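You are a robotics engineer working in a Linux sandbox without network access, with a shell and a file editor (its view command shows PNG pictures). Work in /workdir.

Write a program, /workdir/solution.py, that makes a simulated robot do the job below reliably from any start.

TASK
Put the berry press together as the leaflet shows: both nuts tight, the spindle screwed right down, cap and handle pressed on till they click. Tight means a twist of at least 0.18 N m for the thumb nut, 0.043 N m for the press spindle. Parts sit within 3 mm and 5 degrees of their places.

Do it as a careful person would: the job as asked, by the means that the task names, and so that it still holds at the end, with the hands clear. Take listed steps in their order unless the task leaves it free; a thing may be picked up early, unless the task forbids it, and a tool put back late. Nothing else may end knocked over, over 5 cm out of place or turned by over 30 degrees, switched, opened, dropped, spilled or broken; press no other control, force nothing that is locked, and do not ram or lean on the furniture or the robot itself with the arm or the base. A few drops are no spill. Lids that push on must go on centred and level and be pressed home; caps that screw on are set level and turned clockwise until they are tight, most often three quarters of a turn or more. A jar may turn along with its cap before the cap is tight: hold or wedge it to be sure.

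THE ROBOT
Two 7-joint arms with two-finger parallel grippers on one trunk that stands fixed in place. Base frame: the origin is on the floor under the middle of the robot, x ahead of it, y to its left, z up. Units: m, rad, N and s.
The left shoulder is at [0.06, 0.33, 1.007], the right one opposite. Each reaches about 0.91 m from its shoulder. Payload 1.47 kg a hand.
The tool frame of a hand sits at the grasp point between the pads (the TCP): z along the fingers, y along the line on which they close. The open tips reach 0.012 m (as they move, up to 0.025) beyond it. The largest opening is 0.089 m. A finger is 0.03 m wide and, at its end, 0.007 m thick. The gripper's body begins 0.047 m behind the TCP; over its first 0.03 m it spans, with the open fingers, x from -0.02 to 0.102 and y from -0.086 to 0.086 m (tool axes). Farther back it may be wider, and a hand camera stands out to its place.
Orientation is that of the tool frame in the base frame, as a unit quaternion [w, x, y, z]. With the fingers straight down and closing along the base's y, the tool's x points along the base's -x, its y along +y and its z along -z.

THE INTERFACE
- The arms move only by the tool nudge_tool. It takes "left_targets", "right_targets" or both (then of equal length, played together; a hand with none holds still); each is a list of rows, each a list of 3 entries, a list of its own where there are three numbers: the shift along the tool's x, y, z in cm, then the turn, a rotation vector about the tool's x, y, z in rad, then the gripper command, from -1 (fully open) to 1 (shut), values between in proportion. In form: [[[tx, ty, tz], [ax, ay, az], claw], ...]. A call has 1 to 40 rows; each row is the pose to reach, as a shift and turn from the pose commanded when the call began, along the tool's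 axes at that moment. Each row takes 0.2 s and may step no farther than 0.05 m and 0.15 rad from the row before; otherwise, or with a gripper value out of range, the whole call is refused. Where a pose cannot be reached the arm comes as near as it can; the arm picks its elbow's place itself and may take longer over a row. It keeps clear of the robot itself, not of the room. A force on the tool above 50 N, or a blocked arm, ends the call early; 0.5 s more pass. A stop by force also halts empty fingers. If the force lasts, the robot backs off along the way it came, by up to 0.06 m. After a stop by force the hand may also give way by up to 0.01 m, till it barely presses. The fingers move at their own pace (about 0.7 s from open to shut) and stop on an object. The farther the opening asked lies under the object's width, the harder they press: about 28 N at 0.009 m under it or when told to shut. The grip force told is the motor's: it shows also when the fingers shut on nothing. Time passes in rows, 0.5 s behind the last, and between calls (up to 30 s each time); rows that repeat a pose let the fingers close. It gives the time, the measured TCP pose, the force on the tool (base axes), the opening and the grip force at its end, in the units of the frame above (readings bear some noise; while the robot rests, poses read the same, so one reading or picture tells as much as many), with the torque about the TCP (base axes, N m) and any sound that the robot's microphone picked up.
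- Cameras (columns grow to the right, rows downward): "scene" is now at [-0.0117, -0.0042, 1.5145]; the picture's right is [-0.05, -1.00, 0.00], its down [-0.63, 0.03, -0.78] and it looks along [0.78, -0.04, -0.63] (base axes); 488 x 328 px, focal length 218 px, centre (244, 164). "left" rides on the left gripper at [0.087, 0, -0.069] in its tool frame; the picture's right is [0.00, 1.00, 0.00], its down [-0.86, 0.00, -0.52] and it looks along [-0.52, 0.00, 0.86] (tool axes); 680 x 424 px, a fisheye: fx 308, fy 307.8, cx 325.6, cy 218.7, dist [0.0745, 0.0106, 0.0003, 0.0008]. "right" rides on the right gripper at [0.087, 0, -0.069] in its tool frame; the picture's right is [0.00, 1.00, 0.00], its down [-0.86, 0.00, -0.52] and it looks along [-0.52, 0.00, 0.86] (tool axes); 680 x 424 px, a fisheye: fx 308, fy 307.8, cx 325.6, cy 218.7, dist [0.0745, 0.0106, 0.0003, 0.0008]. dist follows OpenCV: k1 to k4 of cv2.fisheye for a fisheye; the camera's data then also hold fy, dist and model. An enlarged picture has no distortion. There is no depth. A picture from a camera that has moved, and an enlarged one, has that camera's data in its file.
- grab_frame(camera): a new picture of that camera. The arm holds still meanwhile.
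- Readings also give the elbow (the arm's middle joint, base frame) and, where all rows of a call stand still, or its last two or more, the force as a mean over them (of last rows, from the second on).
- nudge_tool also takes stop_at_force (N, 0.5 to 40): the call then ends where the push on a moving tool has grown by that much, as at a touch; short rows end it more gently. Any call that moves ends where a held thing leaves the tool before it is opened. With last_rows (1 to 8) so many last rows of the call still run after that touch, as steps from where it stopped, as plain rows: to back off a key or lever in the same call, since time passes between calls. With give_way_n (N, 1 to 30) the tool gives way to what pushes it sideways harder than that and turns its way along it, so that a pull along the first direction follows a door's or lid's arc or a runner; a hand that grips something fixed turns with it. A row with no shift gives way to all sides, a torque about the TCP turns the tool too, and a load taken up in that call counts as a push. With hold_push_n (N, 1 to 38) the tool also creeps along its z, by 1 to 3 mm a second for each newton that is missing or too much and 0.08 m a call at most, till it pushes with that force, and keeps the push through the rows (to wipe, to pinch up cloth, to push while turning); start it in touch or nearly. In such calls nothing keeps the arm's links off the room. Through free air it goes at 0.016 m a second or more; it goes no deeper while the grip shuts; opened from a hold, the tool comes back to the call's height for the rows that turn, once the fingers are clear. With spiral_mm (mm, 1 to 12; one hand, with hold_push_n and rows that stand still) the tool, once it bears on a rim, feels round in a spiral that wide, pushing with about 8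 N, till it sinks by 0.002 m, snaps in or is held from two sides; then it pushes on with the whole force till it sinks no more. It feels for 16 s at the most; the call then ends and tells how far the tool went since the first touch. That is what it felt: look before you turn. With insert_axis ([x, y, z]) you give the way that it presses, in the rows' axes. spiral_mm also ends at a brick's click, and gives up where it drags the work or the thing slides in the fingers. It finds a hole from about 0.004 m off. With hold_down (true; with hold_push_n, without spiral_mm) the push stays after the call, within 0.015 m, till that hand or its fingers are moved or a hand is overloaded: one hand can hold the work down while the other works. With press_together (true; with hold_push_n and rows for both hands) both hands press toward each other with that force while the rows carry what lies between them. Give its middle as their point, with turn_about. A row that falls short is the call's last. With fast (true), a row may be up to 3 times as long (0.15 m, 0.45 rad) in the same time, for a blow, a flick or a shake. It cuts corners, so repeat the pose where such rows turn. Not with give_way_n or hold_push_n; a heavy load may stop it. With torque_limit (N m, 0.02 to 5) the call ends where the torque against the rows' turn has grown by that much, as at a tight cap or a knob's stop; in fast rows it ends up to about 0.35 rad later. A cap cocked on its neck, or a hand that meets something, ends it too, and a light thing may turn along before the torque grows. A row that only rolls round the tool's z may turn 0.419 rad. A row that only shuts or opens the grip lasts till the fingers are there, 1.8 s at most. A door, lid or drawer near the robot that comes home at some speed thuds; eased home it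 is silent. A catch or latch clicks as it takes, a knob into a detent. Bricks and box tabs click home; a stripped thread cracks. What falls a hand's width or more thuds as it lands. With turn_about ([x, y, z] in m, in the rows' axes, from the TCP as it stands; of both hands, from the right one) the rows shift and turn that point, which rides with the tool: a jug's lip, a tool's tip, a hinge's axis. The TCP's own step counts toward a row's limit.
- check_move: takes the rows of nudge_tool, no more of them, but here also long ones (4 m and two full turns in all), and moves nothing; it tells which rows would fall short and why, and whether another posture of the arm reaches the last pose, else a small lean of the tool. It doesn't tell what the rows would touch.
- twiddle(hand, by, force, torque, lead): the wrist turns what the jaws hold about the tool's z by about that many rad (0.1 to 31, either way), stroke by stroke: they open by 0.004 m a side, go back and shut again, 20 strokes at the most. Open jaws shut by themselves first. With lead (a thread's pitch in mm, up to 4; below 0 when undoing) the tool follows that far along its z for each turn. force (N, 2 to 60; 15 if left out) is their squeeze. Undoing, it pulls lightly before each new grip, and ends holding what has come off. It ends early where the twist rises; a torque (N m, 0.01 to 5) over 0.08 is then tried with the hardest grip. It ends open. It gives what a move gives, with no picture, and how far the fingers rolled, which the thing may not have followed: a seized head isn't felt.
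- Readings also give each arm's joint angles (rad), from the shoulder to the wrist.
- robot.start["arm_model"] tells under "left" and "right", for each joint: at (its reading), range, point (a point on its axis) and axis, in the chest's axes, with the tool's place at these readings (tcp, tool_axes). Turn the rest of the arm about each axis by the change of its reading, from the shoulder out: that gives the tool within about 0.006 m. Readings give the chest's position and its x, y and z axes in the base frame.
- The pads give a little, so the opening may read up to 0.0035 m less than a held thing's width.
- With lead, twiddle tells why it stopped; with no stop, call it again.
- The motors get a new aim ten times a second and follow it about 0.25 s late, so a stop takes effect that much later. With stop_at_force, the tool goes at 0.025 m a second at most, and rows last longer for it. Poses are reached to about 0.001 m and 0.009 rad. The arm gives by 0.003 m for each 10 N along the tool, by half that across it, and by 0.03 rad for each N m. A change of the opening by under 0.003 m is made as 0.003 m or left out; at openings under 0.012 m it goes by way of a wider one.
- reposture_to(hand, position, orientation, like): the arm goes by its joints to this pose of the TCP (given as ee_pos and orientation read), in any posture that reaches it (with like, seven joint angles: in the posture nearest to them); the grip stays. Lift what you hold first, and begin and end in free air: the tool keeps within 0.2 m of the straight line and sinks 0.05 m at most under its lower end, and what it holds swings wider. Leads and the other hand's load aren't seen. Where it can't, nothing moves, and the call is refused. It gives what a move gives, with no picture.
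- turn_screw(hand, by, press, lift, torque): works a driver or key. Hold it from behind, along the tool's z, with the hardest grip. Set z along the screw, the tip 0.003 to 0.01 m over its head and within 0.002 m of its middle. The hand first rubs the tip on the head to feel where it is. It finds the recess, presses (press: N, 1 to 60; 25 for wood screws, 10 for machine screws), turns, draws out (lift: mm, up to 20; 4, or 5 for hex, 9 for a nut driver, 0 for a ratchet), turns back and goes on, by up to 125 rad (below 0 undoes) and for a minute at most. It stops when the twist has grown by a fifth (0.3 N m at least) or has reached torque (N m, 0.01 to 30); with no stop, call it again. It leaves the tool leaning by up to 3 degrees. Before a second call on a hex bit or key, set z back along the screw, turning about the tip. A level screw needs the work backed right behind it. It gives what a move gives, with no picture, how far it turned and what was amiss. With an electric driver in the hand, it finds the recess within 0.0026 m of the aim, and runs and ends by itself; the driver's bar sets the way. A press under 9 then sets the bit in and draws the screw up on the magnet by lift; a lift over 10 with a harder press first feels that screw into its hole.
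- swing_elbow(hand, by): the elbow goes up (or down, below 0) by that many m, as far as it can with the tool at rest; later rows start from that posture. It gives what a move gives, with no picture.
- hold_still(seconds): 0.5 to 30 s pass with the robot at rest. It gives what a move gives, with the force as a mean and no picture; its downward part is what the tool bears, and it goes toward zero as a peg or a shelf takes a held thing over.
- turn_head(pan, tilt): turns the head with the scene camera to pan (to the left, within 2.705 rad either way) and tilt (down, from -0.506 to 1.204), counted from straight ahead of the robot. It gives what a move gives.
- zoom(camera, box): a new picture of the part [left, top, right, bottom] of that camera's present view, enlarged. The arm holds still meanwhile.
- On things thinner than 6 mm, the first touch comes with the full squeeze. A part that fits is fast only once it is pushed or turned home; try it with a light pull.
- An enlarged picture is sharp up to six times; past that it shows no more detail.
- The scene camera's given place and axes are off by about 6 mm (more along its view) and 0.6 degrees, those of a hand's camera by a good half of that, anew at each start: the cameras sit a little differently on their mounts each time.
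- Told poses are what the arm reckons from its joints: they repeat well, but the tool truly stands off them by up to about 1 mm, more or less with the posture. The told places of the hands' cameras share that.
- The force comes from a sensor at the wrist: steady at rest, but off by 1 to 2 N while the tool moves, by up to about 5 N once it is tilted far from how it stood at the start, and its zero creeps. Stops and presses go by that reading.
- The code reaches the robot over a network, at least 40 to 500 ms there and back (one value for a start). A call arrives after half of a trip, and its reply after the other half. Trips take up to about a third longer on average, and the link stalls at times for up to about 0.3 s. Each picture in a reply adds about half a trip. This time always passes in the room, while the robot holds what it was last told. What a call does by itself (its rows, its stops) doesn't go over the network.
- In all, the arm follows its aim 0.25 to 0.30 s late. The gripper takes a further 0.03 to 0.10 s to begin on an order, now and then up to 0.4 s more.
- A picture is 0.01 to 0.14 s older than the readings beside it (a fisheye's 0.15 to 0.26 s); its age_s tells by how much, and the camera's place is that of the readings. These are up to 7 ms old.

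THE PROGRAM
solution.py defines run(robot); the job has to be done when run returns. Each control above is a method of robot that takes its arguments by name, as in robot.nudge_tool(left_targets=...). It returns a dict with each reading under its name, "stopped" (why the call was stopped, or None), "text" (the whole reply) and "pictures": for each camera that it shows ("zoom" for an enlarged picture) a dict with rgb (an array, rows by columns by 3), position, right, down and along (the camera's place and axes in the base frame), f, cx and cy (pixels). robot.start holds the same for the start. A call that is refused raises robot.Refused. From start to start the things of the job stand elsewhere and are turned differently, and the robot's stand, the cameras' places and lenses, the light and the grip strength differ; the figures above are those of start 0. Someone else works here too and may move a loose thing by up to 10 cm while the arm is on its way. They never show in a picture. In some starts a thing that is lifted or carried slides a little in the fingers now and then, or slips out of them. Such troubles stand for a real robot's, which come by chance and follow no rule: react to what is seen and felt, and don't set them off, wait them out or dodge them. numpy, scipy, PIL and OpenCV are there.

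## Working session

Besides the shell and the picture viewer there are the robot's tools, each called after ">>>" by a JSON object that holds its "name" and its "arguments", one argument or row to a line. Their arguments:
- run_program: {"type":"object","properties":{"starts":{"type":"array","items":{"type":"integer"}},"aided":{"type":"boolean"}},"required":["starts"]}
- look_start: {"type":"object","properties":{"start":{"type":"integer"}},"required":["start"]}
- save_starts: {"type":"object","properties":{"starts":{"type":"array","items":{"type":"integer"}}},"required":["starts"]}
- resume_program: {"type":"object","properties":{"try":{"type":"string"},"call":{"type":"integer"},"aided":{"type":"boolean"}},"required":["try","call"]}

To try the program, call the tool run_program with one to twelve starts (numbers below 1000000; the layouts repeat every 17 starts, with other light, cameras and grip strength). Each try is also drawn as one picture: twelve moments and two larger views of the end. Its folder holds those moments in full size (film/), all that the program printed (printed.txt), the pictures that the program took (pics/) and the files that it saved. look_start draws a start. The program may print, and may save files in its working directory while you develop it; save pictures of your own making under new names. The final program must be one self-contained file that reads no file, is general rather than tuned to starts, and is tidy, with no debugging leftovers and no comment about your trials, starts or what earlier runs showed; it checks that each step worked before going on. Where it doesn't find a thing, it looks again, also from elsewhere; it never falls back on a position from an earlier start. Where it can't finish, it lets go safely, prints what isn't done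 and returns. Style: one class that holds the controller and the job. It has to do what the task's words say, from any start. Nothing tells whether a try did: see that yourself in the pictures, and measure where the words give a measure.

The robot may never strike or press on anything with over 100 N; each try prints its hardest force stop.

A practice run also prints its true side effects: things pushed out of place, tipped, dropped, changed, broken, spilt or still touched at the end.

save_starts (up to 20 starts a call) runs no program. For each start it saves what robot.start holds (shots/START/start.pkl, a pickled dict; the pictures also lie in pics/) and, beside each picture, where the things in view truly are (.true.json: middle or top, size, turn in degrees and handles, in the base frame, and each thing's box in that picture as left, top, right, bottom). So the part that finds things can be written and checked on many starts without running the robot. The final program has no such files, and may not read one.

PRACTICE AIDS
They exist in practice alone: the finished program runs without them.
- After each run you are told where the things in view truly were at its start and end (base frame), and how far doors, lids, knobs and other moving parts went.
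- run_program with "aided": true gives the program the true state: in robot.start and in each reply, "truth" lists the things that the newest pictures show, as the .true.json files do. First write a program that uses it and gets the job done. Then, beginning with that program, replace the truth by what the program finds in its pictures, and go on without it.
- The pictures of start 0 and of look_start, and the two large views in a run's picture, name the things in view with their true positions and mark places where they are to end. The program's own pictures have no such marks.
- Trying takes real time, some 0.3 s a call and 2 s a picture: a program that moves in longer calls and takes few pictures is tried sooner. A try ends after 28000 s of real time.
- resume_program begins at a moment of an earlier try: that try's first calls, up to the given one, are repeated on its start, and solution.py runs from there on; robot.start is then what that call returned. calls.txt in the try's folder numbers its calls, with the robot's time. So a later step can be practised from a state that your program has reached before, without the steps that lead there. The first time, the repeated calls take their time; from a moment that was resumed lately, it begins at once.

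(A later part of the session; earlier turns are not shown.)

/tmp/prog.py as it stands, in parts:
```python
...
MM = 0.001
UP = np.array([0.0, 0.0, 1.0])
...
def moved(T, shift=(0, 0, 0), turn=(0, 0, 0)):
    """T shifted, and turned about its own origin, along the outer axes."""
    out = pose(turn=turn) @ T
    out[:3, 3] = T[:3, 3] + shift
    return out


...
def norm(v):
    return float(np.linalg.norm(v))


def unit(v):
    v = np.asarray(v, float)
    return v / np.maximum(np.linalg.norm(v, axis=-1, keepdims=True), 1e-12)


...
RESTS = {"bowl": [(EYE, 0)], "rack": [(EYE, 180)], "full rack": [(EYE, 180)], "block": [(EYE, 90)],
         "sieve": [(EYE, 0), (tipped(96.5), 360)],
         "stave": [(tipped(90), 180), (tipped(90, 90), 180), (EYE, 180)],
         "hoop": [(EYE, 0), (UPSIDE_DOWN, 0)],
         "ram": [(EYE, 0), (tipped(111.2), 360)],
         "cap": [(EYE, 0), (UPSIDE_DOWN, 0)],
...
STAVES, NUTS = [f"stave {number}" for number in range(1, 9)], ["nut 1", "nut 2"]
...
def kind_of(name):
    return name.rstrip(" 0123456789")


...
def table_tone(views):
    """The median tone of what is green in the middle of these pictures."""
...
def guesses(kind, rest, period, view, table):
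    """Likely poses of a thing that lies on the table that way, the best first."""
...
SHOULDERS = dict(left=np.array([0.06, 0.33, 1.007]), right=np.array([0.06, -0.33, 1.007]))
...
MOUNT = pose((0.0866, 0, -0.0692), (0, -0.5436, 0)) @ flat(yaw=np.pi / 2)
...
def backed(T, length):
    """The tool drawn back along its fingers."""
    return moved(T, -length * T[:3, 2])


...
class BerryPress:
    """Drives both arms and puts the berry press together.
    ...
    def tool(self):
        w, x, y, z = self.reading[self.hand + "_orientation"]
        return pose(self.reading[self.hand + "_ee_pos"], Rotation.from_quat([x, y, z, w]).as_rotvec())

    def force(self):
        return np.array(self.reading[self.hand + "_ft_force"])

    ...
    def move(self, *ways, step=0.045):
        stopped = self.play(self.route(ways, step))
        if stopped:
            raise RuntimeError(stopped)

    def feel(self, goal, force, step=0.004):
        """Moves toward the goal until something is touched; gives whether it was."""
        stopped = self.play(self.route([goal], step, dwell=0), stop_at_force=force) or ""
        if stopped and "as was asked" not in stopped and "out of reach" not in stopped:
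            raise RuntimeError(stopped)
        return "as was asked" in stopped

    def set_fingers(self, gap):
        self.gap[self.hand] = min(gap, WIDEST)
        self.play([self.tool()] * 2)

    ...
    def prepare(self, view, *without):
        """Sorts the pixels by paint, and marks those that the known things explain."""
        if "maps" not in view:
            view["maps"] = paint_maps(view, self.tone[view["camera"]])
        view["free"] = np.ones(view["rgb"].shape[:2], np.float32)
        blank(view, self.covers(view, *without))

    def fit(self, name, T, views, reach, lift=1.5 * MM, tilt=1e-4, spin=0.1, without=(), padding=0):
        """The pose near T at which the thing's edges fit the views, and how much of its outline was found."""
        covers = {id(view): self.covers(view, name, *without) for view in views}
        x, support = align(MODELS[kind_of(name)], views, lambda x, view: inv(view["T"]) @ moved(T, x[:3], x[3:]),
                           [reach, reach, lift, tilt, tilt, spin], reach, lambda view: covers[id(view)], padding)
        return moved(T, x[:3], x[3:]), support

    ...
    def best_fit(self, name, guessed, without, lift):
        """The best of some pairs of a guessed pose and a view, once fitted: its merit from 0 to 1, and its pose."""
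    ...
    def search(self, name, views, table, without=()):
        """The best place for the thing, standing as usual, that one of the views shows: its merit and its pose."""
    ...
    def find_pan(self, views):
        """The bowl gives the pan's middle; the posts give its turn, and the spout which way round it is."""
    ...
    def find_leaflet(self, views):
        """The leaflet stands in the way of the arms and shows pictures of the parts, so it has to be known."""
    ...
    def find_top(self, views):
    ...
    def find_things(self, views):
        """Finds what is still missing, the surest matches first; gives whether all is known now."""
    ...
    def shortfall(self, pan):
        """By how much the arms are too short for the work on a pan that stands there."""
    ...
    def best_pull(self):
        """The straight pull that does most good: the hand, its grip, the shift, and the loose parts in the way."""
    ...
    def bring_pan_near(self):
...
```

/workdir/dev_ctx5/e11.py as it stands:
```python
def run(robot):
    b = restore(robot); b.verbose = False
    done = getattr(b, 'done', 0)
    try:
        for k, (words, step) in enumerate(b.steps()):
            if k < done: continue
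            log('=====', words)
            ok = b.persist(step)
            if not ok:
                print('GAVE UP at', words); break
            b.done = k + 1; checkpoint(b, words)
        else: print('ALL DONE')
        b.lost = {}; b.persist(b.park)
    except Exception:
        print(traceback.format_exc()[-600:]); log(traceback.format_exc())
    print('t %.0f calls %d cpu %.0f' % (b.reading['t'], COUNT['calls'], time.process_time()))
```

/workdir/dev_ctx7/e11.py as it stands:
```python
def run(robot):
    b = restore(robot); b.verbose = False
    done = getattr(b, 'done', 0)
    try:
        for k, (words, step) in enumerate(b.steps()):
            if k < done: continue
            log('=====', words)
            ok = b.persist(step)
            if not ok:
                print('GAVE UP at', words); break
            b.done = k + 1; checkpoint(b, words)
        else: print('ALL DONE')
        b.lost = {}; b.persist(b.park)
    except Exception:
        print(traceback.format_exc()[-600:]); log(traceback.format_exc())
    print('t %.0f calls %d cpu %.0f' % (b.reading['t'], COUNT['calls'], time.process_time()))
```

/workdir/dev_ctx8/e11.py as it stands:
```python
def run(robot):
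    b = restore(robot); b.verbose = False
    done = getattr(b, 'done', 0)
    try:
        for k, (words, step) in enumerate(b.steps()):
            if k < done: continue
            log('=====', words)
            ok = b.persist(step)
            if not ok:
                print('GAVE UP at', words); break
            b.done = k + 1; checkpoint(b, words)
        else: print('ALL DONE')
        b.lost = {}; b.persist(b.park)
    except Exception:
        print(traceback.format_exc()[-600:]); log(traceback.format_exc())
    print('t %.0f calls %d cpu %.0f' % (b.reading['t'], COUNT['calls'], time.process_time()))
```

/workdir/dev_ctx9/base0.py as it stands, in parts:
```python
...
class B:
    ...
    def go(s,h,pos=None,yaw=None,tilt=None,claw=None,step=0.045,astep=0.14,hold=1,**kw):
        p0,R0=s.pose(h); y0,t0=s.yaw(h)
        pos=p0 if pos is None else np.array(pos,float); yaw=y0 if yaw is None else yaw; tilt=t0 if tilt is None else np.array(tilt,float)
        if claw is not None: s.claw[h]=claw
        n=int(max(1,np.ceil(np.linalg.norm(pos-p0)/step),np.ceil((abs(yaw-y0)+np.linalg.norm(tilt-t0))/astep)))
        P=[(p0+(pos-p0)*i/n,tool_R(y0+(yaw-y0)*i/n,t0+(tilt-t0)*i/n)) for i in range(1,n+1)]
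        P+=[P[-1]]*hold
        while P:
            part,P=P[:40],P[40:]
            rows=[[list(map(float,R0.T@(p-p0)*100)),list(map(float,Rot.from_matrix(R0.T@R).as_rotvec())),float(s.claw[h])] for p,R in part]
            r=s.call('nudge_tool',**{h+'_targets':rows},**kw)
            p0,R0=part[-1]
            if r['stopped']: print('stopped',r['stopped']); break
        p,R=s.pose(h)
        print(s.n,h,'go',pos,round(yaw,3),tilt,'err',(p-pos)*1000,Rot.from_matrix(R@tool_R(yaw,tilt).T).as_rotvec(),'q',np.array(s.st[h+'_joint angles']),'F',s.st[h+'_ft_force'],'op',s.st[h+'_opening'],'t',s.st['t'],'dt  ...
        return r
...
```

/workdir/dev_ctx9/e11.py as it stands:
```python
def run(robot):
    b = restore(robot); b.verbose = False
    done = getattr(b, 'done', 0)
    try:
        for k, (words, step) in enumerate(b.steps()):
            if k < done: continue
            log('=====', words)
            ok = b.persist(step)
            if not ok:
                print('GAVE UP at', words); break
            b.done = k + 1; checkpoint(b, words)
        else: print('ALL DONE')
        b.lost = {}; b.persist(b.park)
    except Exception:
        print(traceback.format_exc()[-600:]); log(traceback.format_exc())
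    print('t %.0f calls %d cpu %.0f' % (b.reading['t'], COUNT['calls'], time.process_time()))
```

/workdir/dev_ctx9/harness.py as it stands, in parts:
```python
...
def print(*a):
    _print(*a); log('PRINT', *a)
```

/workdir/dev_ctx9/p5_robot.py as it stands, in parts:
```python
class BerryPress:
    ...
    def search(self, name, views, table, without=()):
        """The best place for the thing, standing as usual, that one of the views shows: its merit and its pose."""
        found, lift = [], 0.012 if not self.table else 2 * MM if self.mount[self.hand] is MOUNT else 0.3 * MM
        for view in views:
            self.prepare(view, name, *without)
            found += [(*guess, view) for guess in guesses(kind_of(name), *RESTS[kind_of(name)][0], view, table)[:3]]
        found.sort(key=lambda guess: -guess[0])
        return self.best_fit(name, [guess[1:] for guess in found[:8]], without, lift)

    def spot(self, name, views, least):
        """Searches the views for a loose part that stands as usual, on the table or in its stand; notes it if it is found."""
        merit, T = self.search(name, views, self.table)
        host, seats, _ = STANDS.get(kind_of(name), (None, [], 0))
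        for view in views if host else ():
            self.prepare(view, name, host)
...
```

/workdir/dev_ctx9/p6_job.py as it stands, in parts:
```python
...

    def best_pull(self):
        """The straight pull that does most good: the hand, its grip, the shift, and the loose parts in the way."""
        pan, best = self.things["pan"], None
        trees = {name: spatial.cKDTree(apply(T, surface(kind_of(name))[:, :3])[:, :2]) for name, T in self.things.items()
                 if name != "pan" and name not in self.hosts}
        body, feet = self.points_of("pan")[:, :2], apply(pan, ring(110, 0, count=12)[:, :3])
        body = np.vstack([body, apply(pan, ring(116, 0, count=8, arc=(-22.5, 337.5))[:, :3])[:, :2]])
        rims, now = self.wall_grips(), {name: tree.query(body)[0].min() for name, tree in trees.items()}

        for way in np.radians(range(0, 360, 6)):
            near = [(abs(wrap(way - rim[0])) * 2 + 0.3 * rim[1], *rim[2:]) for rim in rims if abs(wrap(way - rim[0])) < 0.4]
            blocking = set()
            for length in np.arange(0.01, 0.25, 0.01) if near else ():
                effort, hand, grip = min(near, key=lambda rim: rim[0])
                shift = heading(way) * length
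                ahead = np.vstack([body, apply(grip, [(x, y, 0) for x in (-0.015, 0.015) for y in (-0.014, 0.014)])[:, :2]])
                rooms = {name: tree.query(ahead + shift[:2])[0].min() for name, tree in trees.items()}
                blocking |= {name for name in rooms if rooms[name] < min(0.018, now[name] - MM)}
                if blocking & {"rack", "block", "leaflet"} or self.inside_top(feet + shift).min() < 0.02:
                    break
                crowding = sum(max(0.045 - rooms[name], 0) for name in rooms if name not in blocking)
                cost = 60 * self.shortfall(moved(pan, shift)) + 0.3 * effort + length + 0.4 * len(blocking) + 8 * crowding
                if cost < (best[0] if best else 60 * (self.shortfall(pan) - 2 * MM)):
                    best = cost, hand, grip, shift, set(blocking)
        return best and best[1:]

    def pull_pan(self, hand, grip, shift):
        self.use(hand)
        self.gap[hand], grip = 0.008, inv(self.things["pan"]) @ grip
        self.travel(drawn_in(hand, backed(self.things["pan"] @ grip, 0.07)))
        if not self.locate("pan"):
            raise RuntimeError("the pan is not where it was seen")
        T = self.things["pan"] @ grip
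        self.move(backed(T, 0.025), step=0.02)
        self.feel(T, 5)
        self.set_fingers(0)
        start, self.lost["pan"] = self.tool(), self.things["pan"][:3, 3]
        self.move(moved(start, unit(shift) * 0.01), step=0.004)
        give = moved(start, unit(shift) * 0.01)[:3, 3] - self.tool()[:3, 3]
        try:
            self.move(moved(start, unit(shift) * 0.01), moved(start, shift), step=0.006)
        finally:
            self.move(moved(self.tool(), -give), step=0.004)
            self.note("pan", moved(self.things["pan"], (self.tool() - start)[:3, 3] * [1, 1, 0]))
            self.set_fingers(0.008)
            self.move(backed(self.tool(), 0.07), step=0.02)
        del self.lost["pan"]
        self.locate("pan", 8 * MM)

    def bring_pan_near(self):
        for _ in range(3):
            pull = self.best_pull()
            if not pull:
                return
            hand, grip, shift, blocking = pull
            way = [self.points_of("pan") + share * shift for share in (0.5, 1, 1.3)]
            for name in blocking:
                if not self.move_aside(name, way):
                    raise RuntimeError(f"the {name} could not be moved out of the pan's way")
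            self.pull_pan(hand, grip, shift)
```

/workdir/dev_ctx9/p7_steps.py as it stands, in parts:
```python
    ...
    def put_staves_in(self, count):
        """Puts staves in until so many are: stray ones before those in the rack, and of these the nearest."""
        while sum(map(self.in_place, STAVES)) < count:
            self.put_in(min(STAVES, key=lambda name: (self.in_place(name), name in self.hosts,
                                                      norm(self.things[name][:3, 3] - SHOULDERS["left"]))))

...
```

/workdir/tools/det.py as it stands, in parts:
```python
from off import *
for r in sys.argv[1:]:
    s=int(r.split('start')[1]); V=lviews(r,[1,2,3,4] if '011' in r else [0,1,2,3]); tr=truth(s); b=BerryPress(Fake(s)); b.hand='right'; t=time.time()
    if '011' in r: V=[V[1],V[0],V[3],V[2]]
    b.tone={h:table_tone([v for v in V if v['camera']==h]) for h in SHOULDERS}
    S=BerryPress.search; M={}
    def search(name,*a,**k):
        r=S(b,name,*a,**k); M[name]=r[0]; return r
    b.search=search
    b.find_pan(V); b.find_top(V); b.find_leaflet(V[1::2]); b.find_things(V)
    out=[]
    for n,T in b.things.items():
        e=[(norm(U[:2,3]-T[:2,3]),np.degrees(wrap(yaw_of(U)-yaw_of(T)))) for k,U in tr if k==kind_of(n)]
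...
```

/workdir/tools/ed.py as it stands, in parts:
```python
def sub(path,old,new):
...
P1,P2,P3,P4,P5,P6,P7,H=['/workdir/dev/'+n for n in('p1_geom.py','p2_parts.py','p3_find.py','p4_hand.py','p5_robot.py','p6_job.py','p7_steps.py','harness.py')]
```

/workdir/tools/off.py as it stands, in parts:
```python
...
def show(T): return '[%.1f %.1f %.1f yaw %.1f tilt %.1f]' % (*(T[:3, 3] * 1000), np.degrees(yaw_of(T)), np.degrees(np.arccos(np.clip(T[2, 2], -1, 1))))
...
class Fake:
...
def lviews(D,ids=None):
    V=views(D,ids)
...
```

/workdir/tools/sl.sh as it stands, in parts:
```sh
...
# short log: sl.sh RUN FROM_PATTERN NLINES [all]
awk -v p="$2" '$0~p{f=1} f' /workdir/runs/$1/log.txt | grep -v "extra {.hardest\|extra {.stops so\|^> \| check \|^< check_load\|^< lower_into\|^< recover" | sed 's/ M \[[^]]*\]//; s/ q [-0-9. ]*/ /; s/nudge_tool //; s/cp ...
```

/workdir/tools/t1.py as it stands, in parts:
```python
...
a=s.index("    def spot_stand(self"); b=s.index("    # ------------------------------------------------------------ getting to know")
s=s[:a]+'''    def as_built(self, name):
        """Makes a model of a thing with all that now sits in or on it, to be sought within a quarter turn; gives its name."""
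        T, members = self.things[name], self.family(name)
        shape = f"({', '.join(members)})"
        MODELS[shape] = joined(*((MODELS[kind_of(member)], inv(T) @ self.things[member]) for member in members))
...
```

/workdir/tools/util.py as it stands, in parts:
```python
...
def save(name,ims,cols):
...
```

```bash
cd /workdir; grep -h "hardest" runs/*/log.txt | sort | uniq -c | sort -rn | head; grep -n "passed its limit" runs/*/log.txt | grep -v "FAILED\|PRINT" | cut -c1-170; sed -n 1050,1095p runs/040_start116/log.txt | sed 's/ q [-0-9. ]*/ /; s/nudge_tool //' | cut -c1-170; sed -n '52,56p;505,520p' runs/040_start116/calls.txt | cut -c1-300
```

```text
    253      extra {'hardest press of base, trunk or arm so far': '36 N', 'stops so far': 5}
    131      extra {'hardest press of base, trunk or arm so far': '32 N', 'stops so far': 11}
     65      extra {'hardest press of base, trunk or arm so far': '36 N', 'stops so far': 15}
     61      extra {'hardest press of base, trunk or arm so far': '54 N', 'stops so far': '19, the hardest at 50 N'}
     58      extra {'hardest press of base, trunk or arm so far': '54 N', 'stops so far': '20, the hardest at 50 N'}
     33      extra {'hardest press of base, trunk or arm so far': '32 N', 'stops so far': 10}
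     22      extra {'hardest press of base, trunk or arm so far': '54 N', 'stops so far': '16, the hardest at 50 N'}
     12      extra {'hardest press of base, trunk or arm so far': '54 N', 'stops so far': 7}
     12      extra {'hardest press of base, trunk or arm so far': '54 N', 'stops so far': 6}
     12      extra {'hardest press of base, trunk or arm so far': '32 N', 'stops so far': 5}
runs/024_start65/log.txt:521:  #198 t=458 nudge_tool right n=17  pos [565.1, -397.4, 854.7] F [0.2, 0.6, -0.3] M [-0.1, 0.08, -0.04] op 38.8 q -0.9 0.8 0.5 1.7 0.7 1.4 -1
runs/030_start106/log.txt:150:  #89 t=210 nudge_tool left n=2  pos [503.9, -51.1, 829.4] F [-0.5, 0.0, 0.0] M [-0.04, -0.06, 0.01] op 12.8 q 1.3 0.6 -0.7 1.7 0.5 1.0 0.0 
runs/040_start116/log.txt:88:  #52 t=122 nudge_tool left n=11  pos [560.6, 1.6, 828.4] F [0.8, -2.7, 0.0] M [0.12, -0.1, 0.0] op 3.9 q 0.5 0.6 0.1 1.6 -0.1 0.9 0.4 STOP r
runs/040_start116/log.txt:1066:  #499 t=1300 nudge_tool right n=2  pos [571.1, 57.1, 1024.4] F [1.0, 0.2, 1.8] M [-0.13, 0.13, 0.01] op 0.0 q 0.5 0.6 0.2 1.0 -0.1 1.5 0.1
  #485 t=1284 right n=2  pos [571.7, 57.6, 1009.3] F [0.5, 0.3, 0.8] M [-0.06, 0.09, 0.01] op 34.3 
  #486 t=1286 right n=4  pos [570.9, 57.9, 1059.0] F [0.5, 0.8, 0.8] M [-0.13, 0.08, 0.0] op 34.3 
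< let_go cpu 0.0  handle [571.5 57.4 982.5 yaw -171.3 tilt 0.4] d 
  #487 picture 106 right f=734
CONFIRM handle [-0.99 0.09 0.99 | 0.48 0.28 0.07] 0.55
  #488 t=1287 right n=5  pos [571.8, 58.5, 1046.4] F [0.5, 0.6, 0.5] M [-0.11, 0.08, 0.01] op 0.0 
  #489 t=1288 right n=3  pos [570.6, 57.6, 1035.0] F [0.5, 0.8, 0.6] M [-0.14, 0.09, 0.0] op 0.0 
  #490 t=1291 right n=11 {'stop_at_force': 3} pos [571.6, 57.3, 1025.7] F [1.0, 0.6, 1.1] M [-0.12, 0.17, 0.0] op 0.0 STOP row 8 (right hand): asked
  #491 t=1292 right n=2  pos [571.6, 57.4, 1025.6] F [0.8, 0.4, 3.1] M [-0.1, 0.17, 0.01] op 0.0 
  #492 t=1293 right n=2  pos [571.8, 57.6, 1025.6] F [0.1, -0.1, 6.9] M [-0.14, 0.18, 0.01] op 0.0 
  #493 t=1294 right n=2  pos [571.5, 57.4, 1025.6] F [1.7, 0.8, 9.2] M [-0.09, 0.17, 0.0] op 0.0 
  #494 t=1295 right n=2  pos [571.5, 57.3, 1025.5] F [0.6, 0.5, 12.8] M [-0.15, 0.25, 0.0] op 0.0 
  #495 t=1296 right n=2  pos [571.3, 57.3, 1025.5] F [1.4, 0.5, 14.7] M [-0.14, 0.22, 0.01] op 0.0 
  #496 t=1297 right n=2  pos [571.6, 57.4, 1025.5] F [0.0, -0.1, 18.3] M [-0.19, 0.32, 0.0] op 0.0 
  #497 t=1298 right n=2  pos [571.6, 57.5, 1025.4] F [0.5, -0.4, 20.4] M [-0.21, 0.28, 0.01] op 0.0 
  #498 t=1299 right n=2  pos [571.3, 57.3, 1024.6] F [-0.1, -0.2, 23.5] M [-0.17, 0.22, 0.0] op 0.0 
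  #499 t=1300 right n=2  pos [571.1, 57.1, 1024.4] F [1.0, 0.2, 1.8] M [-0.13, 0.13, 0.01] op 0.0 STOP row 2 (right hand): the force on the tool passed its limit at 50 N 
     extra {'heard': 'snap'}
PRINT Trouble: stopped in row 2 (right hand): the force on the tool passed its limit at 50 N (the readings are from after the stop); the commanded pose is now the mea

> recover
  #500 t=1302 right n=2  pos [571.5, 57.1, 1024.5] F [0.5, 0.5, 3.3] M [-0.11, 0.11, 0.0] op 0.0 
  #501 t=1305 right n=10 {'stop_at_force': 12} pos [571.4, 56.9, 1063.3] F [0.5, 0.4, 0.6] M [-0.08, 0.09, 0.0] op 3.9 
< recover cpu 0.0  
  #502 t=1307 right n=2  pos [571.2, 57.9, 1047.4] F [0.7, 0.4, 0.8] M [-0.08, 0.12, 0.01] op 0.0 
  #503 t=1308 right n=3  pos [571.0, 57.6, 1035.1] F [0.7, 0.4, 0.4] M [-0.08, 0.11, 0.01] op 0.0 
  #504 t=1310 right n=11 {'stop_at_force': 3} pos [571.1, 58.3, 1024.3] F [0.4, 0.3, 1.1] M [-0.09, 0.11, 0.0] op 0.0 STOP row 8 (right hand): asked
  #505 t=1311 right n=2  pos [571.1, 58.2, 1024.3] F [0.4, -0.1, 3.8] M [-0.06, 0.13, 0.01] op 0.0 
  #506 t=1312 right n=2  pos [571.0, 58.1, 1024.3] F [1.0, 1.0, 7.0] M [-0.05, 0.16, -0.01] op 0.0 
  #507 t=1313 right n=2  pos [571.0, 58.2, 1024.3] F [0.2, -0.7, 9.7] M [-0.08, 0.21, 0.01] op 0.0 
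  #508 t=1314 right n=2  pos [570.9, 58.1, 1024.3] F [0.2, 0.2, 12.5] M [-0.13, 0.24, 0.0] op 0.0 
  #509 t=1315 right n=2  pos [570.9, 58.0, 1024.3] F [-0.2, -0.3, 15.0] M [-0.12, 0.25, 0.0] op 0.0 
  #510 t=1318 right n=10  pos [571.5, 57.8, 1044.0] F [0.6, 0.4, 0.5] M [-0.07, 0.1, 0.0] op 0.0 
TOP handle ['snap']
CHECKPOINT 510 press the handle on t=1318 cpu 82
PRINT ALL DONE
  #511 t=1321 right n=15  pos [419.5, -462.3, 1097.4] F [0.5, 0.6, 0.5] M [-0.1, 0.1, 0.0] op 0.0 
PRINT t 1321 calls 511 cpu 82
52 121.5 s nudge_tool
53 122.8 s nudge_tool
54 124.3 s nudge_tool
55 125.9 s nudge_tool
56 127.1 s nudge_tool
505 1311.1 s nudge_tool
506 1312.1 s nudge_tool
507 1313.1 s nudge_tool
508 1314.1 s nudge_tool
509 1315.1 s nudge_tool
510 1317.7 s nudge_tool
511 1321.3 s nudge_tool
```

```bash
cd /workdir; for f in runs/*/log.txt; do h=$(grep "hardest" $f | tail -1); [ -n "$h" ] && { echo "$f $h"; grep -n -B1 "hardest press" $f | head -2 | sed 's/ q [-0-9. ]*/ /' | cut -c1-200; }; done; grep -H "hardest" runs/040_start116/log.txt | sed "s/.*stops so far//" | uniq -c | tail -3; echo; for f in runs/02[57]*/log.txt runs/040*/log.txt; do awk -v f=$f '/^  #[0-9]* t=/{p2=p1; p1=$0} /heard.: .snap/{a=p2; b=p1; sub(/.* F \[/,"",a); sub(/\].*/,"",a); sub(/.* F \[/,"",b); sub(/\].*/,"",b); n=split(a,x,", "); m=split(b,y,", "); o=o" "x[3]">"y[3]} END{printf "%s; ", o}' $f; done
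```

```text
runs/024_start64/log.txt      extra {'hardest press of base, trunk or arm so far': '32 N', 'stops so far': 11}
483-  #188 t=335 nudge_tool right n=10  pos [522.9, -510.7, 813.2] F [-0.2, 0.0, -0.2] M [0.0, -0.04, -0.01] op 30.0 STOP row 8 (right hand): the arm was blocked (hand on something outside)
484:     extra {'the right wrist leant on something, up to 36 N': '', 'hardest press of base, trunk or arm so far': '32 N', 'stops so far': 10}
runs/024_start65/log.txt      extra {'hardest press of base, trunk or arm so far': '54 N', 'stops so far': '20, the hardest at 50 N'}
130-  #62 t=171 nudge_tool right n=10  pos [675.5, -369.5, 876.9] F [0.3, 0.7, 0.2] M [-0.06, 0.09, -0.03] op 30.0 STOP row 10 (right hand): the arm was blocked
131:     extra {'the right wrist leant on something, up to 58 N': '', 'hardest press of base, trunk or arm so far': '32 N', 'stops so far': 2}
runs/024_start66/log.txt      extra {'hardest press of base, trunk or arm so far': '36 N', 'stops so far': 15}
191-  #80 t=183 nudge_tool right n=10  pos [567.3, -502.7, 817.2] F [-0.7, 0.7, -0.3] M [-0.1, -0.1, -0.11] op 29.9 STOP row 2 (right hand): the arm was blocked (hand on something outside)
192:     extra {'the right wrist leant on something, up to 42 N': '', 'hardest press of base, trunk or arm so far': '36 N', 'stops so far': 3}

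 15.7>18.5 23.3>25.3;  15.0>17.8 11.5>13.3;  13.8>17.2 14.0>17.3;  24.2>26.9 20.2>22.6;  20.7>24.4 18.9>20.8;  13.4>14.8 9.4>12.1;  13.8>15.7 21.2>24.8;  13.2>14.6 13.4>17.1;  13.4>14.0 13.8>16.8;  15.4>18.3 12.4>14.6;  21.1>23.3 9.0>11.8;  13.9>16.4 19.1>21.5;  21.5>25.9 8.8>11.4;  14.9>17.2 22.5>25.1;  23.2>23.3 20.7>22.5;  8.5>11.6 18.0>20.0;  13.3>15.2 24.4>25.6;  18.3>19.6 20.1>23.2;  17.2>20.2 19.1>21.1; ;  15.5>19.1 7.9>11.1;  12.4>13.8;  10.3>12.2 17.6>19.6;  18.5>20.0 14.6>17.5;  23.5>26.2 12.0>13.4;  13.6>17.4 23.5>1.8;  18.5>20.3 13.9>17.0;  19.3>21.0 20.6>23.8;  17.5>19.7 11.1>13.2;  12.8>13.4 8.2>10.6;  14.4>17.5 13.3>14.9;  12.2>14.2 18.3>20.2; 
```

```bash
cd /workdir; cat tools/calall.py; cat > /tmp/a.py <<'E'
from off import *
r='/workdir/runs/040_start112'
V=lviews(r,[0,1,2,3]); b=BerryPress(Fake(112)); b.hand='right'
b.tone={h:table_tone([v for v in V if v['camera']==h]) for h in SHOULDERS}
b.find_pan(V); b.find_top(V); b.find_leaflet(V[1::2]); b.find_things(V)
b.table=0.7396
for ids in [4,5,6,7],[12,13,14,15]:
    C=lviews(r,ids)
    for v in C:
        m,T=b.search('bowl',[v],b.table,['pan']); print('%.2f'%m,show(T))
        b.prepare(v,'bowl','pan')
        print('    ',[('%.2f'%g[0],(g[1][:2,3]*1000).round().tolist()) for g in guesses('bowl',*RESTS['bowl'][0],v,b.table)[:4]])
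from PIL import Image
C=lviews(r,[4,5,6,7])
Image.fromarray(np.hstack([cv2.resize(v['rgb'],(340,340)) for v in C])).save('/workdir/v/a.png')
E
tools/py /tmp/a.py
```

```text
# calibration offline on stored views, also with the camera put further off
from off import *
import off,copy
rng=np.random.default_rng(0); got=[]
off.log=lambda *a: got.append(a[-1]) if a[0].strip()=='calibrated' else None
extra=float(sys.argv[1])
for D in sum((sorted(glob.glob('/workdir/runs/'+p)) for p in sys.argv[2:]),[]):
  A=lviews(D,list(range(0,12))); out=[]
  for hand in 'right','left':
    V=[v for v in A if v['camera']==hand and v['state']['top'] is not None and 'rack' in v['state']['things'] and np.allclose(v['state']['mount'][hand],MOUNT) and abs(v['tool'][2,2])>0.99][:4]
    if len(V)<4: continue
    b=BerryPress(Fake(0)); b.__dict__.update(copy.deepcopy(V[-1]['state'])); it=iter(V); b.use=b.travel=lambda *a:None; b.touch_table=lambda:None; b.look_at=lambda *a:next(it); b.hand=hand
    b.mount[hand]=moved(MOUNT,unit(rng.normal(size=3))*extra*MM) if extra else MOUNT
    b.things['pan']=moved(b.things['pan'],heading(rng.uniform(0,7))*extra*MM)
    for v in V: v['T']=v['tool']@b.mount[hand]
    try: b.calibrate(hand); T=b.things['pan']; out.append('%s %.1f %.1f %.1f s%s d%s'%(hand[0],*T[:2,3]*1000,np.degrees(yaw_of(T)),got[-1] if got else '',((b.mount[hand]-MOUNT)[:3,3]*1000).round().astype(int)))
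    except RuntimeError as e: out.append(hand[0]+' FAIL '+str(got[-1:]))
  print(D[-11:],' | '.join(out),flush=True)
0.12 [618.6 79.7 739.6 yaw 0.0 tilt 0.0]
     [('0.57', [621.0, 76.0]), ('0.55', [621.0, 91.0]), ('0.53', [628.0, 69.0]), ('0.53', [628.0, 99.0])]
0.63 [627.0 101.9 743.3 yaw -0.0 tilt 0.0]
     [('0.58', [628.0, 99.0]), ('0.45', [621.0, 91.0]), ('0.41', [606.0, 84.0]), ('0.40', [628.0, 69.0])]
0.66 [627.0 103.3 742.4 yaw -0.0 tilt 0.0]
     [('0.55', [628.0, 99.0]), ('0.45', [621.0, 106.0]), ('0.44', [628.0, 76.0]), ('0.37', [606.0, 84.0])]
0.58 [625.7 103.5 743.3 yaw -0.0 tilt 0.0]
     [('0.56', [628.0, 99.0]), ('0.51', [613.0, 91.0]), ('0.51', [635.0, 84.0]), ('0.46', [621.0, 69.0])]
0.55 [625.1 101.8 744.1 yaw -0.0 tilt 0.0]
     [('0.54', [635.0, 76.0]), ('0.52', [628.0, 99.0]), ('0.50', [613.0, 84.0]), ('0.50', [621.0, 91.0])]
0.62 [627.3 101.6 743.7 yaw -0.0 tilt 0.0]
     [('0.58', [628.0, 99.0]), ('0.45', [621.0, 91.0]), ('0.41', [606.0, 84.0]), ('0.40', [635.0, 76.0])]
0.67 [627.0 103.1 742.5 yaw -0.0 tilt 0.0]
     [('0.57', [628.0, 99.0]), ('0.45', [621.0, 106.0]), ('0.45', [628.0, 76.0]), ('0.37', [606.0, 84.0])]
0.58 [625.8 103.6 743.2 yaw -0.0 tilt 0.0]
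     [('0.55', [628.0, 99.0]), ('0.52', [613.0, 91.0]), ('0.51', [635.0, 84.0]), ('0.45', [621.0, 69.0])]
```

```bash
cd /workdir; cat > /tmp/p.py <<'E'
from ed import *
sub(P5,'''        found, lift = [], 0.012 if not self.table else 2 * MM if self.mount[self.hand] is MOUNT else 0.3 * MM
        for view in views:
            self.prepare(view, name, *without)
            found += [(*guess, view) for guess in guesses(kind_of(name), *RESTS[kind_of(name)][0], view, table)[:3]]
        found.sort(key=lambda guess: -guess[0])
        return self.best_fit(name, [guess[1:] for guess in found[:8]], without, lift)
''','''        found, lift = [], 0.012 if not self.table else 2 * MM if self.mount[self.hand] is MOUNT else 0.3 * MM
        for view in views:
            self.prepare(view, name, *without)
            found.append([(*guess, view) for guess in guesses(kind_of(name), *RESTS[kind_of(name)][0], view, table)])
        best = 0.0, None
        for first in 0, 3, 6:
            batch = sorted((guess for some in found for guess in some[first:first + 3]), key=lambda guess: -guess[0])
            best = max(best, self.best_fit(name, [guess[1:] for guess in batch[:8]], without, lift), key=lambda fit: fit[0])
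            if best[0] > 0.5:
                break
        return best
''')
sub(P6,'''    def best_pull(self):
        """The straight pull that does most good: the hand, its grip, the shift, and the loose parts in the way."""
''','''    def best_pull(self, gain):
        """The best straight pull of those that gain so much: the hand, its grip, the shift, and the loose parts in the way."""
''')
sub(P6,"60 * (self.shortfall(pan) - 2 * MM)","60 * (self.shortfall(pan) - gain)")
sub(P6,'''        self.move(backed(T, 0.025), step=0.02)
        self.feel(T, 5)
        self.set_fingers(0)
        start, self.lost["pan"] = self.tool(), self.things["pan"][:3, 3]
        self.move(moved(start, unit(shift) * 0.01), step=0.004)
        give = moved(start, unit(shift) * 0.01)[:3, 3] - self.tool()[:3, 3]
        try:
            self.move(moved(start, unit(shift) * 0.01), moved(start, shift), step=0.006)
        finally:
            self.move(moved(self.tool(), -give), step=0.004)
''','''        self.move(backed(T, 0.025), step=0.02)
        rest = self.force()
        self.feel(T, 5)
        self.set_fingers(0)
        start, self.lost["pan"] = self.tool(), self.things["pan"][:3, 3]
        try:
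            for share in np.linspace(0, 1, int(norm(shift) / 0.015) + 3)[1:]:   # each stretch makes up for the arm's give
                self.move(moved(start, share * shift + UP * 0.3 * MM * (self.force() - rest + 1)[2]), step=0.004)
        finally:
            for _ in range(2):
                self.move(moved(self.tool(), 0.25 * MM * (self.force() - rest)), step=0.004)
''')
sub(P6,'''    def bring_pan_near(self):
        for _ in range(3):
            pull = self.best_pull()
''','''    def bring_pan_near(self, gain=2 * MM):
        for _ in range(3):
            pull = self.shortfall(self.things["pan"]) > gain and self.best_pull(gain)
''')
sub(P7,'''        while sum(map(self.in_place, STAVES)) < count:
''','''        while sum(map(self.in_place, STAVES)) < count:
            self.bring_pan_near(0.012)
''')
E
tools/py /tmp/p.py; cat tools/ed.py; ls -d /workdir/runs/040_start1* | tr '\n' ' ' > /tmp/l; cp -r v/world*.pkl /tmp/; time tools/py tools/det.py $(cat /tmp/l) /workdir/runs/027_start7[6-9] /workdir/runs/027_start8* /workdir/runs/025_start7[3-5]
```

```text
def sub(path,old,new):
    s=open(path).read(); assert s.count(old)==1,(path,s.count(old),old[:60]); open(path,'w').write(s.replace(old,new))
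def between(path,a,b,new):
    s=open(path).read(); i=s.index(a); j=s.index(b,i) if b else len(s); open(path,'w').write(s[:i]+new+s[j:])
P1,P2,P3,P4,P5,P6,P7,H=['/workdir/dev/'+n for n in('p1_geom.py','p2_parts.py','p3_find.py','p4_hand.py','p5_robot.py','p6_job.py','p7_steps.py','harness.py')]
106 21 z 0.735 bowl 0.66 min 0.45 []; 112 21 z 0.742 bowl 0.71 min 0.45 []; 113 21 z 0.745 bowl 0.61 min 0.43 []; 114 21 z 0.731 bowl 0.66 min 0.13 []; 115 21 z 0.740 bowl 0.62 min 0.54 []; 116 21 z 0.731 bowl 0.63 min 0.48 []; 117 21 z 0.737 bowl 0.51 min 0.40 []; 118 21 z 0.739 bowl 0.63 min 0.46 []; 119 21 z 0.741 bowl 0.58 min 0.53 []; 120 21 z 0.747 bowl 0.66 min 0.44 []; 121 21 z 0.744 bowl 0.58 min 0.38 []; 122 21 z 0.736 bowl 0.70 min 0.48 []; 76 21 z 0.744 bowl 0.72 min 0.51 []; 77 21 z 0.730 bowl 0.67 min 0.41 []; 78 21 z 0.743 bowl 0.72 min 0.43 []; 79 21 z 0.737 bowl 0.67 min 0.56 []; 80 21 z 0.738 bowl 0.66 min 0.22 []; 81 21 z 0.738 bowl 0.64 min 0.56 []; 82 21 z 0.739 bowl 0.61 min 0.48 []; 83 21 z 0.735 bowl 0.58 min 0.47 []; 84 21 z 0.739 bowl 0.65 min 0.46 []; 85 21 z 0.743 bowl 0.57 min 0.51 []; 88 21 z 0.743 bowl 0.71 min 0.42 []; 73 21 z 0.734 bowl 0.64 min 0.48 []; 74 21 z 0.743 bowl 0.60 min 0.48 []; 75 21 z 0.737 bowl 0.66 min 0.50 []; 
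real	6m15.780s
user	6m21.388s
sys	0m1.974s
```

```bash
cd /workdir; sed 's/if k < done: continue/if k < done: continue\n            if k > 1: break/' dev/e11.py > dev/e17.py; cat tools/build.py; grep -h CHECKPOINT runs/040_start116/log.txt runs/040_start106/log.txt runs/040_start121/log.txt | grep "look over"; tools/py tools/dry.py 0 3 4 10 14 15; python3 tools/build.py e17 040_start116 34; sed -n '/def pull_pan/,/del self.lost/p' solution.py
```

```text
import sys,glob,base64,zlib
src=''.join(open(p).read() for p in sorted(glob.glob('/workdir/dev/p[0-9]*.py')))
if sys.argv[1]=='final':
    src=''.join(l for l in src.splitlines(True) if not l.lstrip().startswith('log('))
    src+='\n\ndef run(robot):\n    BerryPress(robot).run()\n'
else:
    src+=open('/workdir/dev/harness.py').read()
    if len(sys.argv)>2: src+='STATE = %r\n'%base64.b64encode(zlib.compress(open(f'/workdir/runs/{sys.argv[2]}/cp_{sys.argv[3]}.pkl','rb').read())).decode()
    src+=open('/workdir/dev/'+sys.argv[1]+'.py').read()
compile(src,'solution.py','exec'); open('/workdir/solution.py','w').write(src); print(len(src.splitlines()),'lines')
CHECKPOINT 34 look over the table t=88 cpu 27
CHECKPOINT 35 look over the table t=95 cpu 28
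CHECKPOINT 34 look over the table t=105 cpu 27
0 t15 short 0 sieve:r0 pull r [-119.  -53.] sieve:r0 hoop:l10 ram:l0 cap:r0 yoke:r10 nut1:r0 nut2:r10 nut2:l0 spindle:r15 spindle:r33 spindle:l0 handle:r0
3 t15 short 0 pull r [-49. -10.] sieve:l0 hoop:l10 ram:l0 cap:l0 yoke:r0 nut1:r0 nut2:r0 nut2:l0 spindle:r7 spindle:r3 spindle:r33 spindle:l0 handle:r0
4 t12 short 0 spindle:r3 pull l [-47. -65.] sieve:r10 s5:l20 hoop:l10 ram:l0 cap:l0 yoke:r20 yoke:r0 nut1:r0 nut2:r0 spindle:r43 spindle:r0 handle:r0
10 t10 short 0 hoop:l10 pull l [-89. -80.] sieve:r0 s1:l20 hoop:l10 ram:l0 cap:l0 yoke:r20 yoke:r0 nut1:r0 nut2:r0 nut2:l0 spindle:r33 spindle:r0 handle:r0
14 t11 short 17 pull l [-40.  45.] pull l [ -3. -30.] sieve:r0 s3:l40 s2:l40 s4:l10 s1:l10 s1:l20 hoop:l10 ram:l10 cap:r0 yoke:r20 yoke:r0 nut1:r20 nut1:l0 nut2:r0 nut2:l0 spindle:r33 spindle:l0 handle:r0
15 t4 short 0 sieve:r0 hoop:l10 ram:l0 cap:l0 yoke:r0 nut1:r0 nut2:r0 spindle:r43 spindle:r0 handle:r0
2143 lines
    def pull_pan(self, hand, grip, shift):
        self.use(hand)
        self.gap[hand], grip = 0.008, inv(self.things["pan"]) @ grip
        self.travel(drawn_in(hand, backed(self.things["pan"] @ grip, 0.07)))
        if not self.locate("pan"):
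            raise RuntimeError("the pan is not where it was seen")
        T = self.things["pan"] @ grip
        self.move(backed(T, 0.025), step=0.02)
        rest = self.force()
        self.feel(T, 5)
        self.set_fingers(0)
        start, self.lost["pan"] = self.tool(), self.things["pan"][:3, 3]
        try:
            for share in np.linspace(0, 1, int(norm(shift) / 0.015) + 3)[1:]:   # each stretch makes up for the arm's give
                self.move(moved(start, share * shift + UP * 0.3 * MM * (self.force() - rest + 1)[2]), step=0.004)
        finally:
            for _ in range(2):
                self.move(moved(self.tool(), 0.25 * MM * (self.force() - rest)), step=0.004)
            self.note("pan", moved(self.things["pan"], (self.tool() - start)[:3, 3] * [1, 1, 0]))
            self.set_fingers(0.008)
            self.move(backed(self.tool(), 0.07), step=0.02)
        del self.lost["pan"]
```

>>> {"name": "resume_program", "arguments": {
  "try": "040_start116",
  "call": 34
}}

```text
start 116: the program ran to its end; ended at 134 s after 32 calls; force stops 0; side effects: none; picture: runs/041_start116/film.png
truly, at the start (base frame, m): press pan middle [0.615, 0.042, 0.851], turned 6.0 degrees; spout sieve middle [0.505, -0.102, 0.76], turned -161.0 degrees; oak stave middle [0.713, 0.371, 0.793], turned -95.0 degrees; oak stave middle [0.708, 0.319, 0.793], turned -95.0 degrees; oak stave middle [0.704, 0.267, 0.793], turned -95.0 degrees; oak stave middle [0.699, 0.215, 0.793], turned -95.0 degrees; oak stave middle [0.772, 0.366, 0.793], turned -95.0 degrees; oak stave middle [0.768, 0.314, 0.793], turned -95.0 degrees; oak stave middle [0.764, 0.262, 0.793], turned -95.0 degrees; oak stave middle [0.759, 0.21, 0.793], turned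 -95.0 degrees; basket hoop middle [0.548, 0.34, 0.754], turned -124.0 degrees; press ram middle [0.762, 0.503, 0.791], turned 178.0 degrees; press yoke middle [0.914, -0.234, 0.753], turned -7.0 degrees; thrust cap middle [0.546, -0.199, 0.746], turned 99.0 degrees; thumb nut middle [0.797, -0.151, 0.748], turned -83.0 degrees; thumb nut middle [0.627, -0.253, 0.748], turned -25.0 degrees
truly, at the end (base frame, m): press pan middle [0.57, 0.033, 0.851], turned 7.0 degrees; spout sieve middle [0.559, -0.126, 0.76], turned -157.0 degrees; oak stave middle [0.713, 0.371, 0.793], turned -95.0 degrees; oak stave middle [0.708, 0.319, 0.793], turned -95.0 degrees; oak stave middle [0.704, 0.267, 0.793], turned -95.0 degrees; oak stave middle [0.699, 0.215, 0.793], turned -95.0 degrees; oak stave middle [0.772, 0.366, 0.793], turned -95.0 degrees; oak stave middle [0.768, 0.314, 0.793], turned -95.0 degrees; oak stave middle [0.764, 0.262, 0.793], turned -95.0 degrees; oak stave middle [0.759, 0.21, 0.793], turned -95.0 degrees; basket hoop middle [0.548, 0.34, 0.754], turned -124.0 degrees; press ram middle [0.762, 0.503, 0.791], turned 178.0 degrees; press yoke middle [0.914, -0.234, 0.753], turned -7.0 degrees; thrust cap middle [0.546, -0.199, 0.746], turned 99.0 degrees; thumb nut middle [0.797, -0.151, 0.748], turned -83.0 degrees; thumb nut middle [0.627, -0.253, 0.748], turned -25.0 degrees
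t 134 calls 66 cpu 2
```

```bash
cd /workdir; grep -v "^> \| check " runs/041_start116/log.txt | sed 's/ q [-0-9. ]*/ /; s/nudge_tool //' | cut -c1-150; python3 tools/build.py e17 040_start121 34
```

```text
===== bring the pan within reach
  #35 t=90 left n=10  pos [583.7, 109.2, 890.2] F [0.0, -0.3, 0.1] M [0.05, 0.01, 0.01] op 7.4 
  #36 picture 12 left f=321
    locate pan 0.92
< locate cpu 0.1 True pan [613.7 55.6 739.7 yaw 6.5 tilt 0.1] d [0.31 0.52 -0.16 | 0.13 0.04 0.07]
  #37 t=92 left n=4  pos [583.1, 109.6, 844.2] F [-0.1, -0.1, 0.2] M [0.02, -0.01, 0.01] op 7.4 
  #38 t=94 left n=7 {'stop_at_force': 5} pos [583.9, 109.0, 828.9] F [0.0, -0.1, 0.5] M [0.01, 0.0, 0.01] op 7.4 STOP row 7 (left hand): asked
  #39 t=95 left n=2  pos [583.5, 109.9, 828.8] F [-0.2, -0.4, 0.1] M [0.03, 0.03, 0.0] op 3.9 
  #40 t=97 left n=4  pos [579.7, 111.9, 828.9] F [10.1, -7.7, -0.4] M [-0.15, -0.17, 0.35] op 3.9 
  #41 t=98 left n=5  pos [569.3, 121.6, 830.8] F [9.7, -10.1, 0.2] M [-0.07, -0.31, 0.44] op 3.9 
  #42 t=100 left n=4  pos [561.7, 129.0, 831.2] F [10.0, -11.2, -3.0] M [-0.09, -0.43, 0.21] op 3.9 
  #43 t=101 left n=4  pos [555.4, 135.1, 831.4] F [12.1, -12.9, 0.8] M [-0.25, -0.21, 0.25] op 3.9 
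  #44 t=103 left n=5  pos [547.8, 142.6, 831.4] F [12.9, -13.3, 2.8] M [-0.28, -0.27, 0.27] op 3.9 
  #45 t=104 left n=4  pos [538.9, 150.0, 830.4] F [13.5, -13.4, 2.7] M [-0.19, -0.29, 0.25] op 3.9 
  #46 t=105 left n=3  pos [539.0, 149.9, 830.4] F [5.1, -8.5, 7.5] M [-0.14, -0.05, 0.1] op 3.9 
  #47 t=106 left n=2  pos [539.2, 149.7, 830.4] F [2.3, -4.8, 6.5] M [0.01, -0.13, 0.12] op 3.9 
  #48 t=108 left n=2  pos [539.1, 149.7, 830.3] F [0.1, -0.2, 0.0] M [0.05, 0.01, 0.01] op 8.2 
  #49 t=109 left n=5  pos [538.0, 152.3, 895.1] F [0.3, 0.0, 0.0] M [0.0, 0.04, 0.0] op 8.2 
  #50 picture 13 left f=215
    locate pan 0.91
< locate cpu 0.1 True pan [571.3 96.6 740.5 yaw 6.5 tilt 0.2] d [1.90 1.19 0.72 | 0.06 -0.00 -0.05]
< pull_pan cpu 0.3  pan [571.3 96.6 740.5 yaw 6.5 tilt 0.2] d [-42.09 41.52 0.57 | 0.19 0.03 0.02]
  #51 t=113 left n=13  pos [554.1, 37.0, 888.9] F [-0.1, 0.2, -0.6] M [-0.02, -0.01, 0.01] op 8.2 
  #52 picture 14 left f=336
    locate pan 0.94
< locate cpu 0.1 True pan [570.3 96.9 738.9 yaw 6.7 tilt 0.1] d [-1.07 0.24 -1.53 | -0.13 0.10 0.21]
  #53 t=114 left n=4  pos [554.4, 36.6, 844.4] F [-0.2, -0.2, -0.2] M [0.03, -0.03, 0.01] op 8.2 
  #54 t=116 left n=7 {'stop_at_force': 5} pos [554.0, 37.0, 829.3] F [-0.2, 0.2, 0.3] M [0.01, 0.01, 0.01] op 8.2 STOP row 6 (left hand): asked
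  #55 t=118 left n=2  pos [553.9, 36.1, 828.9] F [0.4, -2.6, -0.1] M [0.01, 0.05, -0.06] op 3.9 
  #56 t=119 left n=4  pos [553.8, 35.8, 828.9] F [-5.9, 12.5, 3.0] M [0.11, -0.24, -0.27] op 3.9 
  #57 t=121 left n=6  pos [557.5, 21.5, 828.6] F [-1.2, 15.7, 1.9] M [0.55, 0.27, 0.17] op 3.9 
  #58 t=122 left n=5  pos [554.8, 6.2, 829.0] F [3.0, 13.7, -2.2] M [0.44, 0.3, 0.15] op 3.9 
  #59 t=124 left n=4  pos [553.3, -3.5, 829.0] F [2.2, 14.9, -2.0] M [0.36, -0.03, 0.18] op 3.9 
  #60 t=125 left n=4  pos [553.5, -14.6, 828.7] F [0.5, 15.4, 0.1] M [0.25, -0.1, 0.26] op 3.9 
  #61 t=126 left n=2  pos [553.5, -14.5, 828.7] F [4.7, 7.8, 0.1] M [0.68, 0.04, 0.4] op 3.9 
  #62 t=127 left n=2  pos [553.4, -14.4, 828.8] F [2.9, 6.9, 0.1] M [0.32, -0.01, 0.48] op 3.9 
  #63 t=128 left n=2  pos [553.4, -14.4, 829.0] F [-0.2, -0.2, 0.4] M [0.03, -0.01, 0.01] op 8.2 
  #64 t=130 left n=5  pos [550.7, -21.0, 902.2] F [0.1, -0.3, 0.1] M [0.06, 0.01, 0.01] op 8.2 
  #65 picture 15 left f=326
    locate pan 0.95
< locate cpu 0.1 True pan [568.7 46.2 739.8 yaw 6.9 tilt 0.0] d [-1.06 -0.13 0.89 | -0.07 -0.17 0.19]
< pull_pan cpu 0.2  pan [568.7 46.2 739.8 yaw 6.9 tilt 0.0] d [-2.63 -50.39 -0.63 | -0.19 -0.07 0.40]
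CHECKPOINT 65 bring the pan within reach t=130 cpu 2
  #66 t=134 left n=13  pos [419.0, 461.7, 1098.1] F [0.0, -0.2, 0.0] M [0.05, 0.01, 0.01] op 8.2 
PRINT t 134 calls 66 cpu 2
2143 lines
```

>>> {"name": "resume_program", "arguments": {
  "try": "040_start121",
  "call": 34
}}

```text
start 121: the program ran to its end; ended at 150 s after 20 calls; force stops 0; side effects: none; picture: runs/042_start121/film.png
truly, at the start (base frame, m): press pan middle [0.637, 0.037, 0.851], turned -86.0 degrees; spout sieve middle [0.392, 0.125, 0.76], turned 73.0 degrees; oak stave middle [0.668, 0.414, 0.793], turned -101.0 degrees; oak stave middle [0.659, 0.363, 0.793], turned -101.0 degrees; oak stave middle [0.649, 0.312, 0.793], turned -101.0 degrees; oak stave middle [0.64, 0.261, 0.793], turned -101.0 degrees; oak stave middle [0.727, 0.403, 0.793], turned -101.0 degrees; oak stave middle [0.718, 0.352, 0.793], turned -101.0 degrees; oak stave middle [0.708, 0.301, 0.793], turned -101.0 degrees; oak stave middle [0.699, 0.25, 0.793], turned -101.0 degrees; basket hoop middle [0.457, 0.261, 0.754], turned -172.0 degrees; press ram middle [0.432, 0.403, 0.791], turned 0.0 degrees; press yoke middle [0.725, -0.221, 0.753], turned -96.0 degrees; thrust cap middle [0.495, -0.23, 0.746], turned -134.0 degrees; thumb nut middle [0.656, -0.287, 0.748], turned -54.0 degrees; thumb nut middle [0.599, -0.341, 0.748], turned -164.0 degrees
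truly, at the end (base frame, m): press pan middle [0.532, 0.072, 0.851], turned -86.0 degrees; spout sieve middle [0.392, 0.125, 0.76], turned 73.0 degrees; oak stave middle [0.668, 0.414, 0.793], turned -101.0 degrees; oak stave middle [0.659, 0.363, 0.793], turned -101.0 degrees; oak stave middle [0.649, 0.312, 0.793], turned -101.0 degrees; oak stave middle [0.64, 0.261, 0.793], turned -101.0 degrees; oak stave middle [0.727, 0.403, 0.793], turned -101.0 degrees; oak stave middle [0.718, 0.352, 0.793], turned -101.0 degrees; oak stave middle [0.708, 0.301, 0.793], turned -101.0 degrees; oak stave middle [0.699, 0.25, 0.793], turned -101.0 degrees; basket hoop middle [0.457, 0.261, 0.754], turned -172.0 degrees; press ram middle [0.432, 0.403, 0.791], turned 0.0 degrees; press yoke middle [0.725, -0.221, 0.753], turned -96.0 degrees; thrust cap middle [0.495, -0.23, 0.746], turned -134.0 degrees; thumb nut middle [0.656, -0.287, 0.748], turned -54.0 degrees; thumb nut middle [0.599, -0.341, 0.748], turned -164.0 degrees
t 150 calls 54 cpu 1
```

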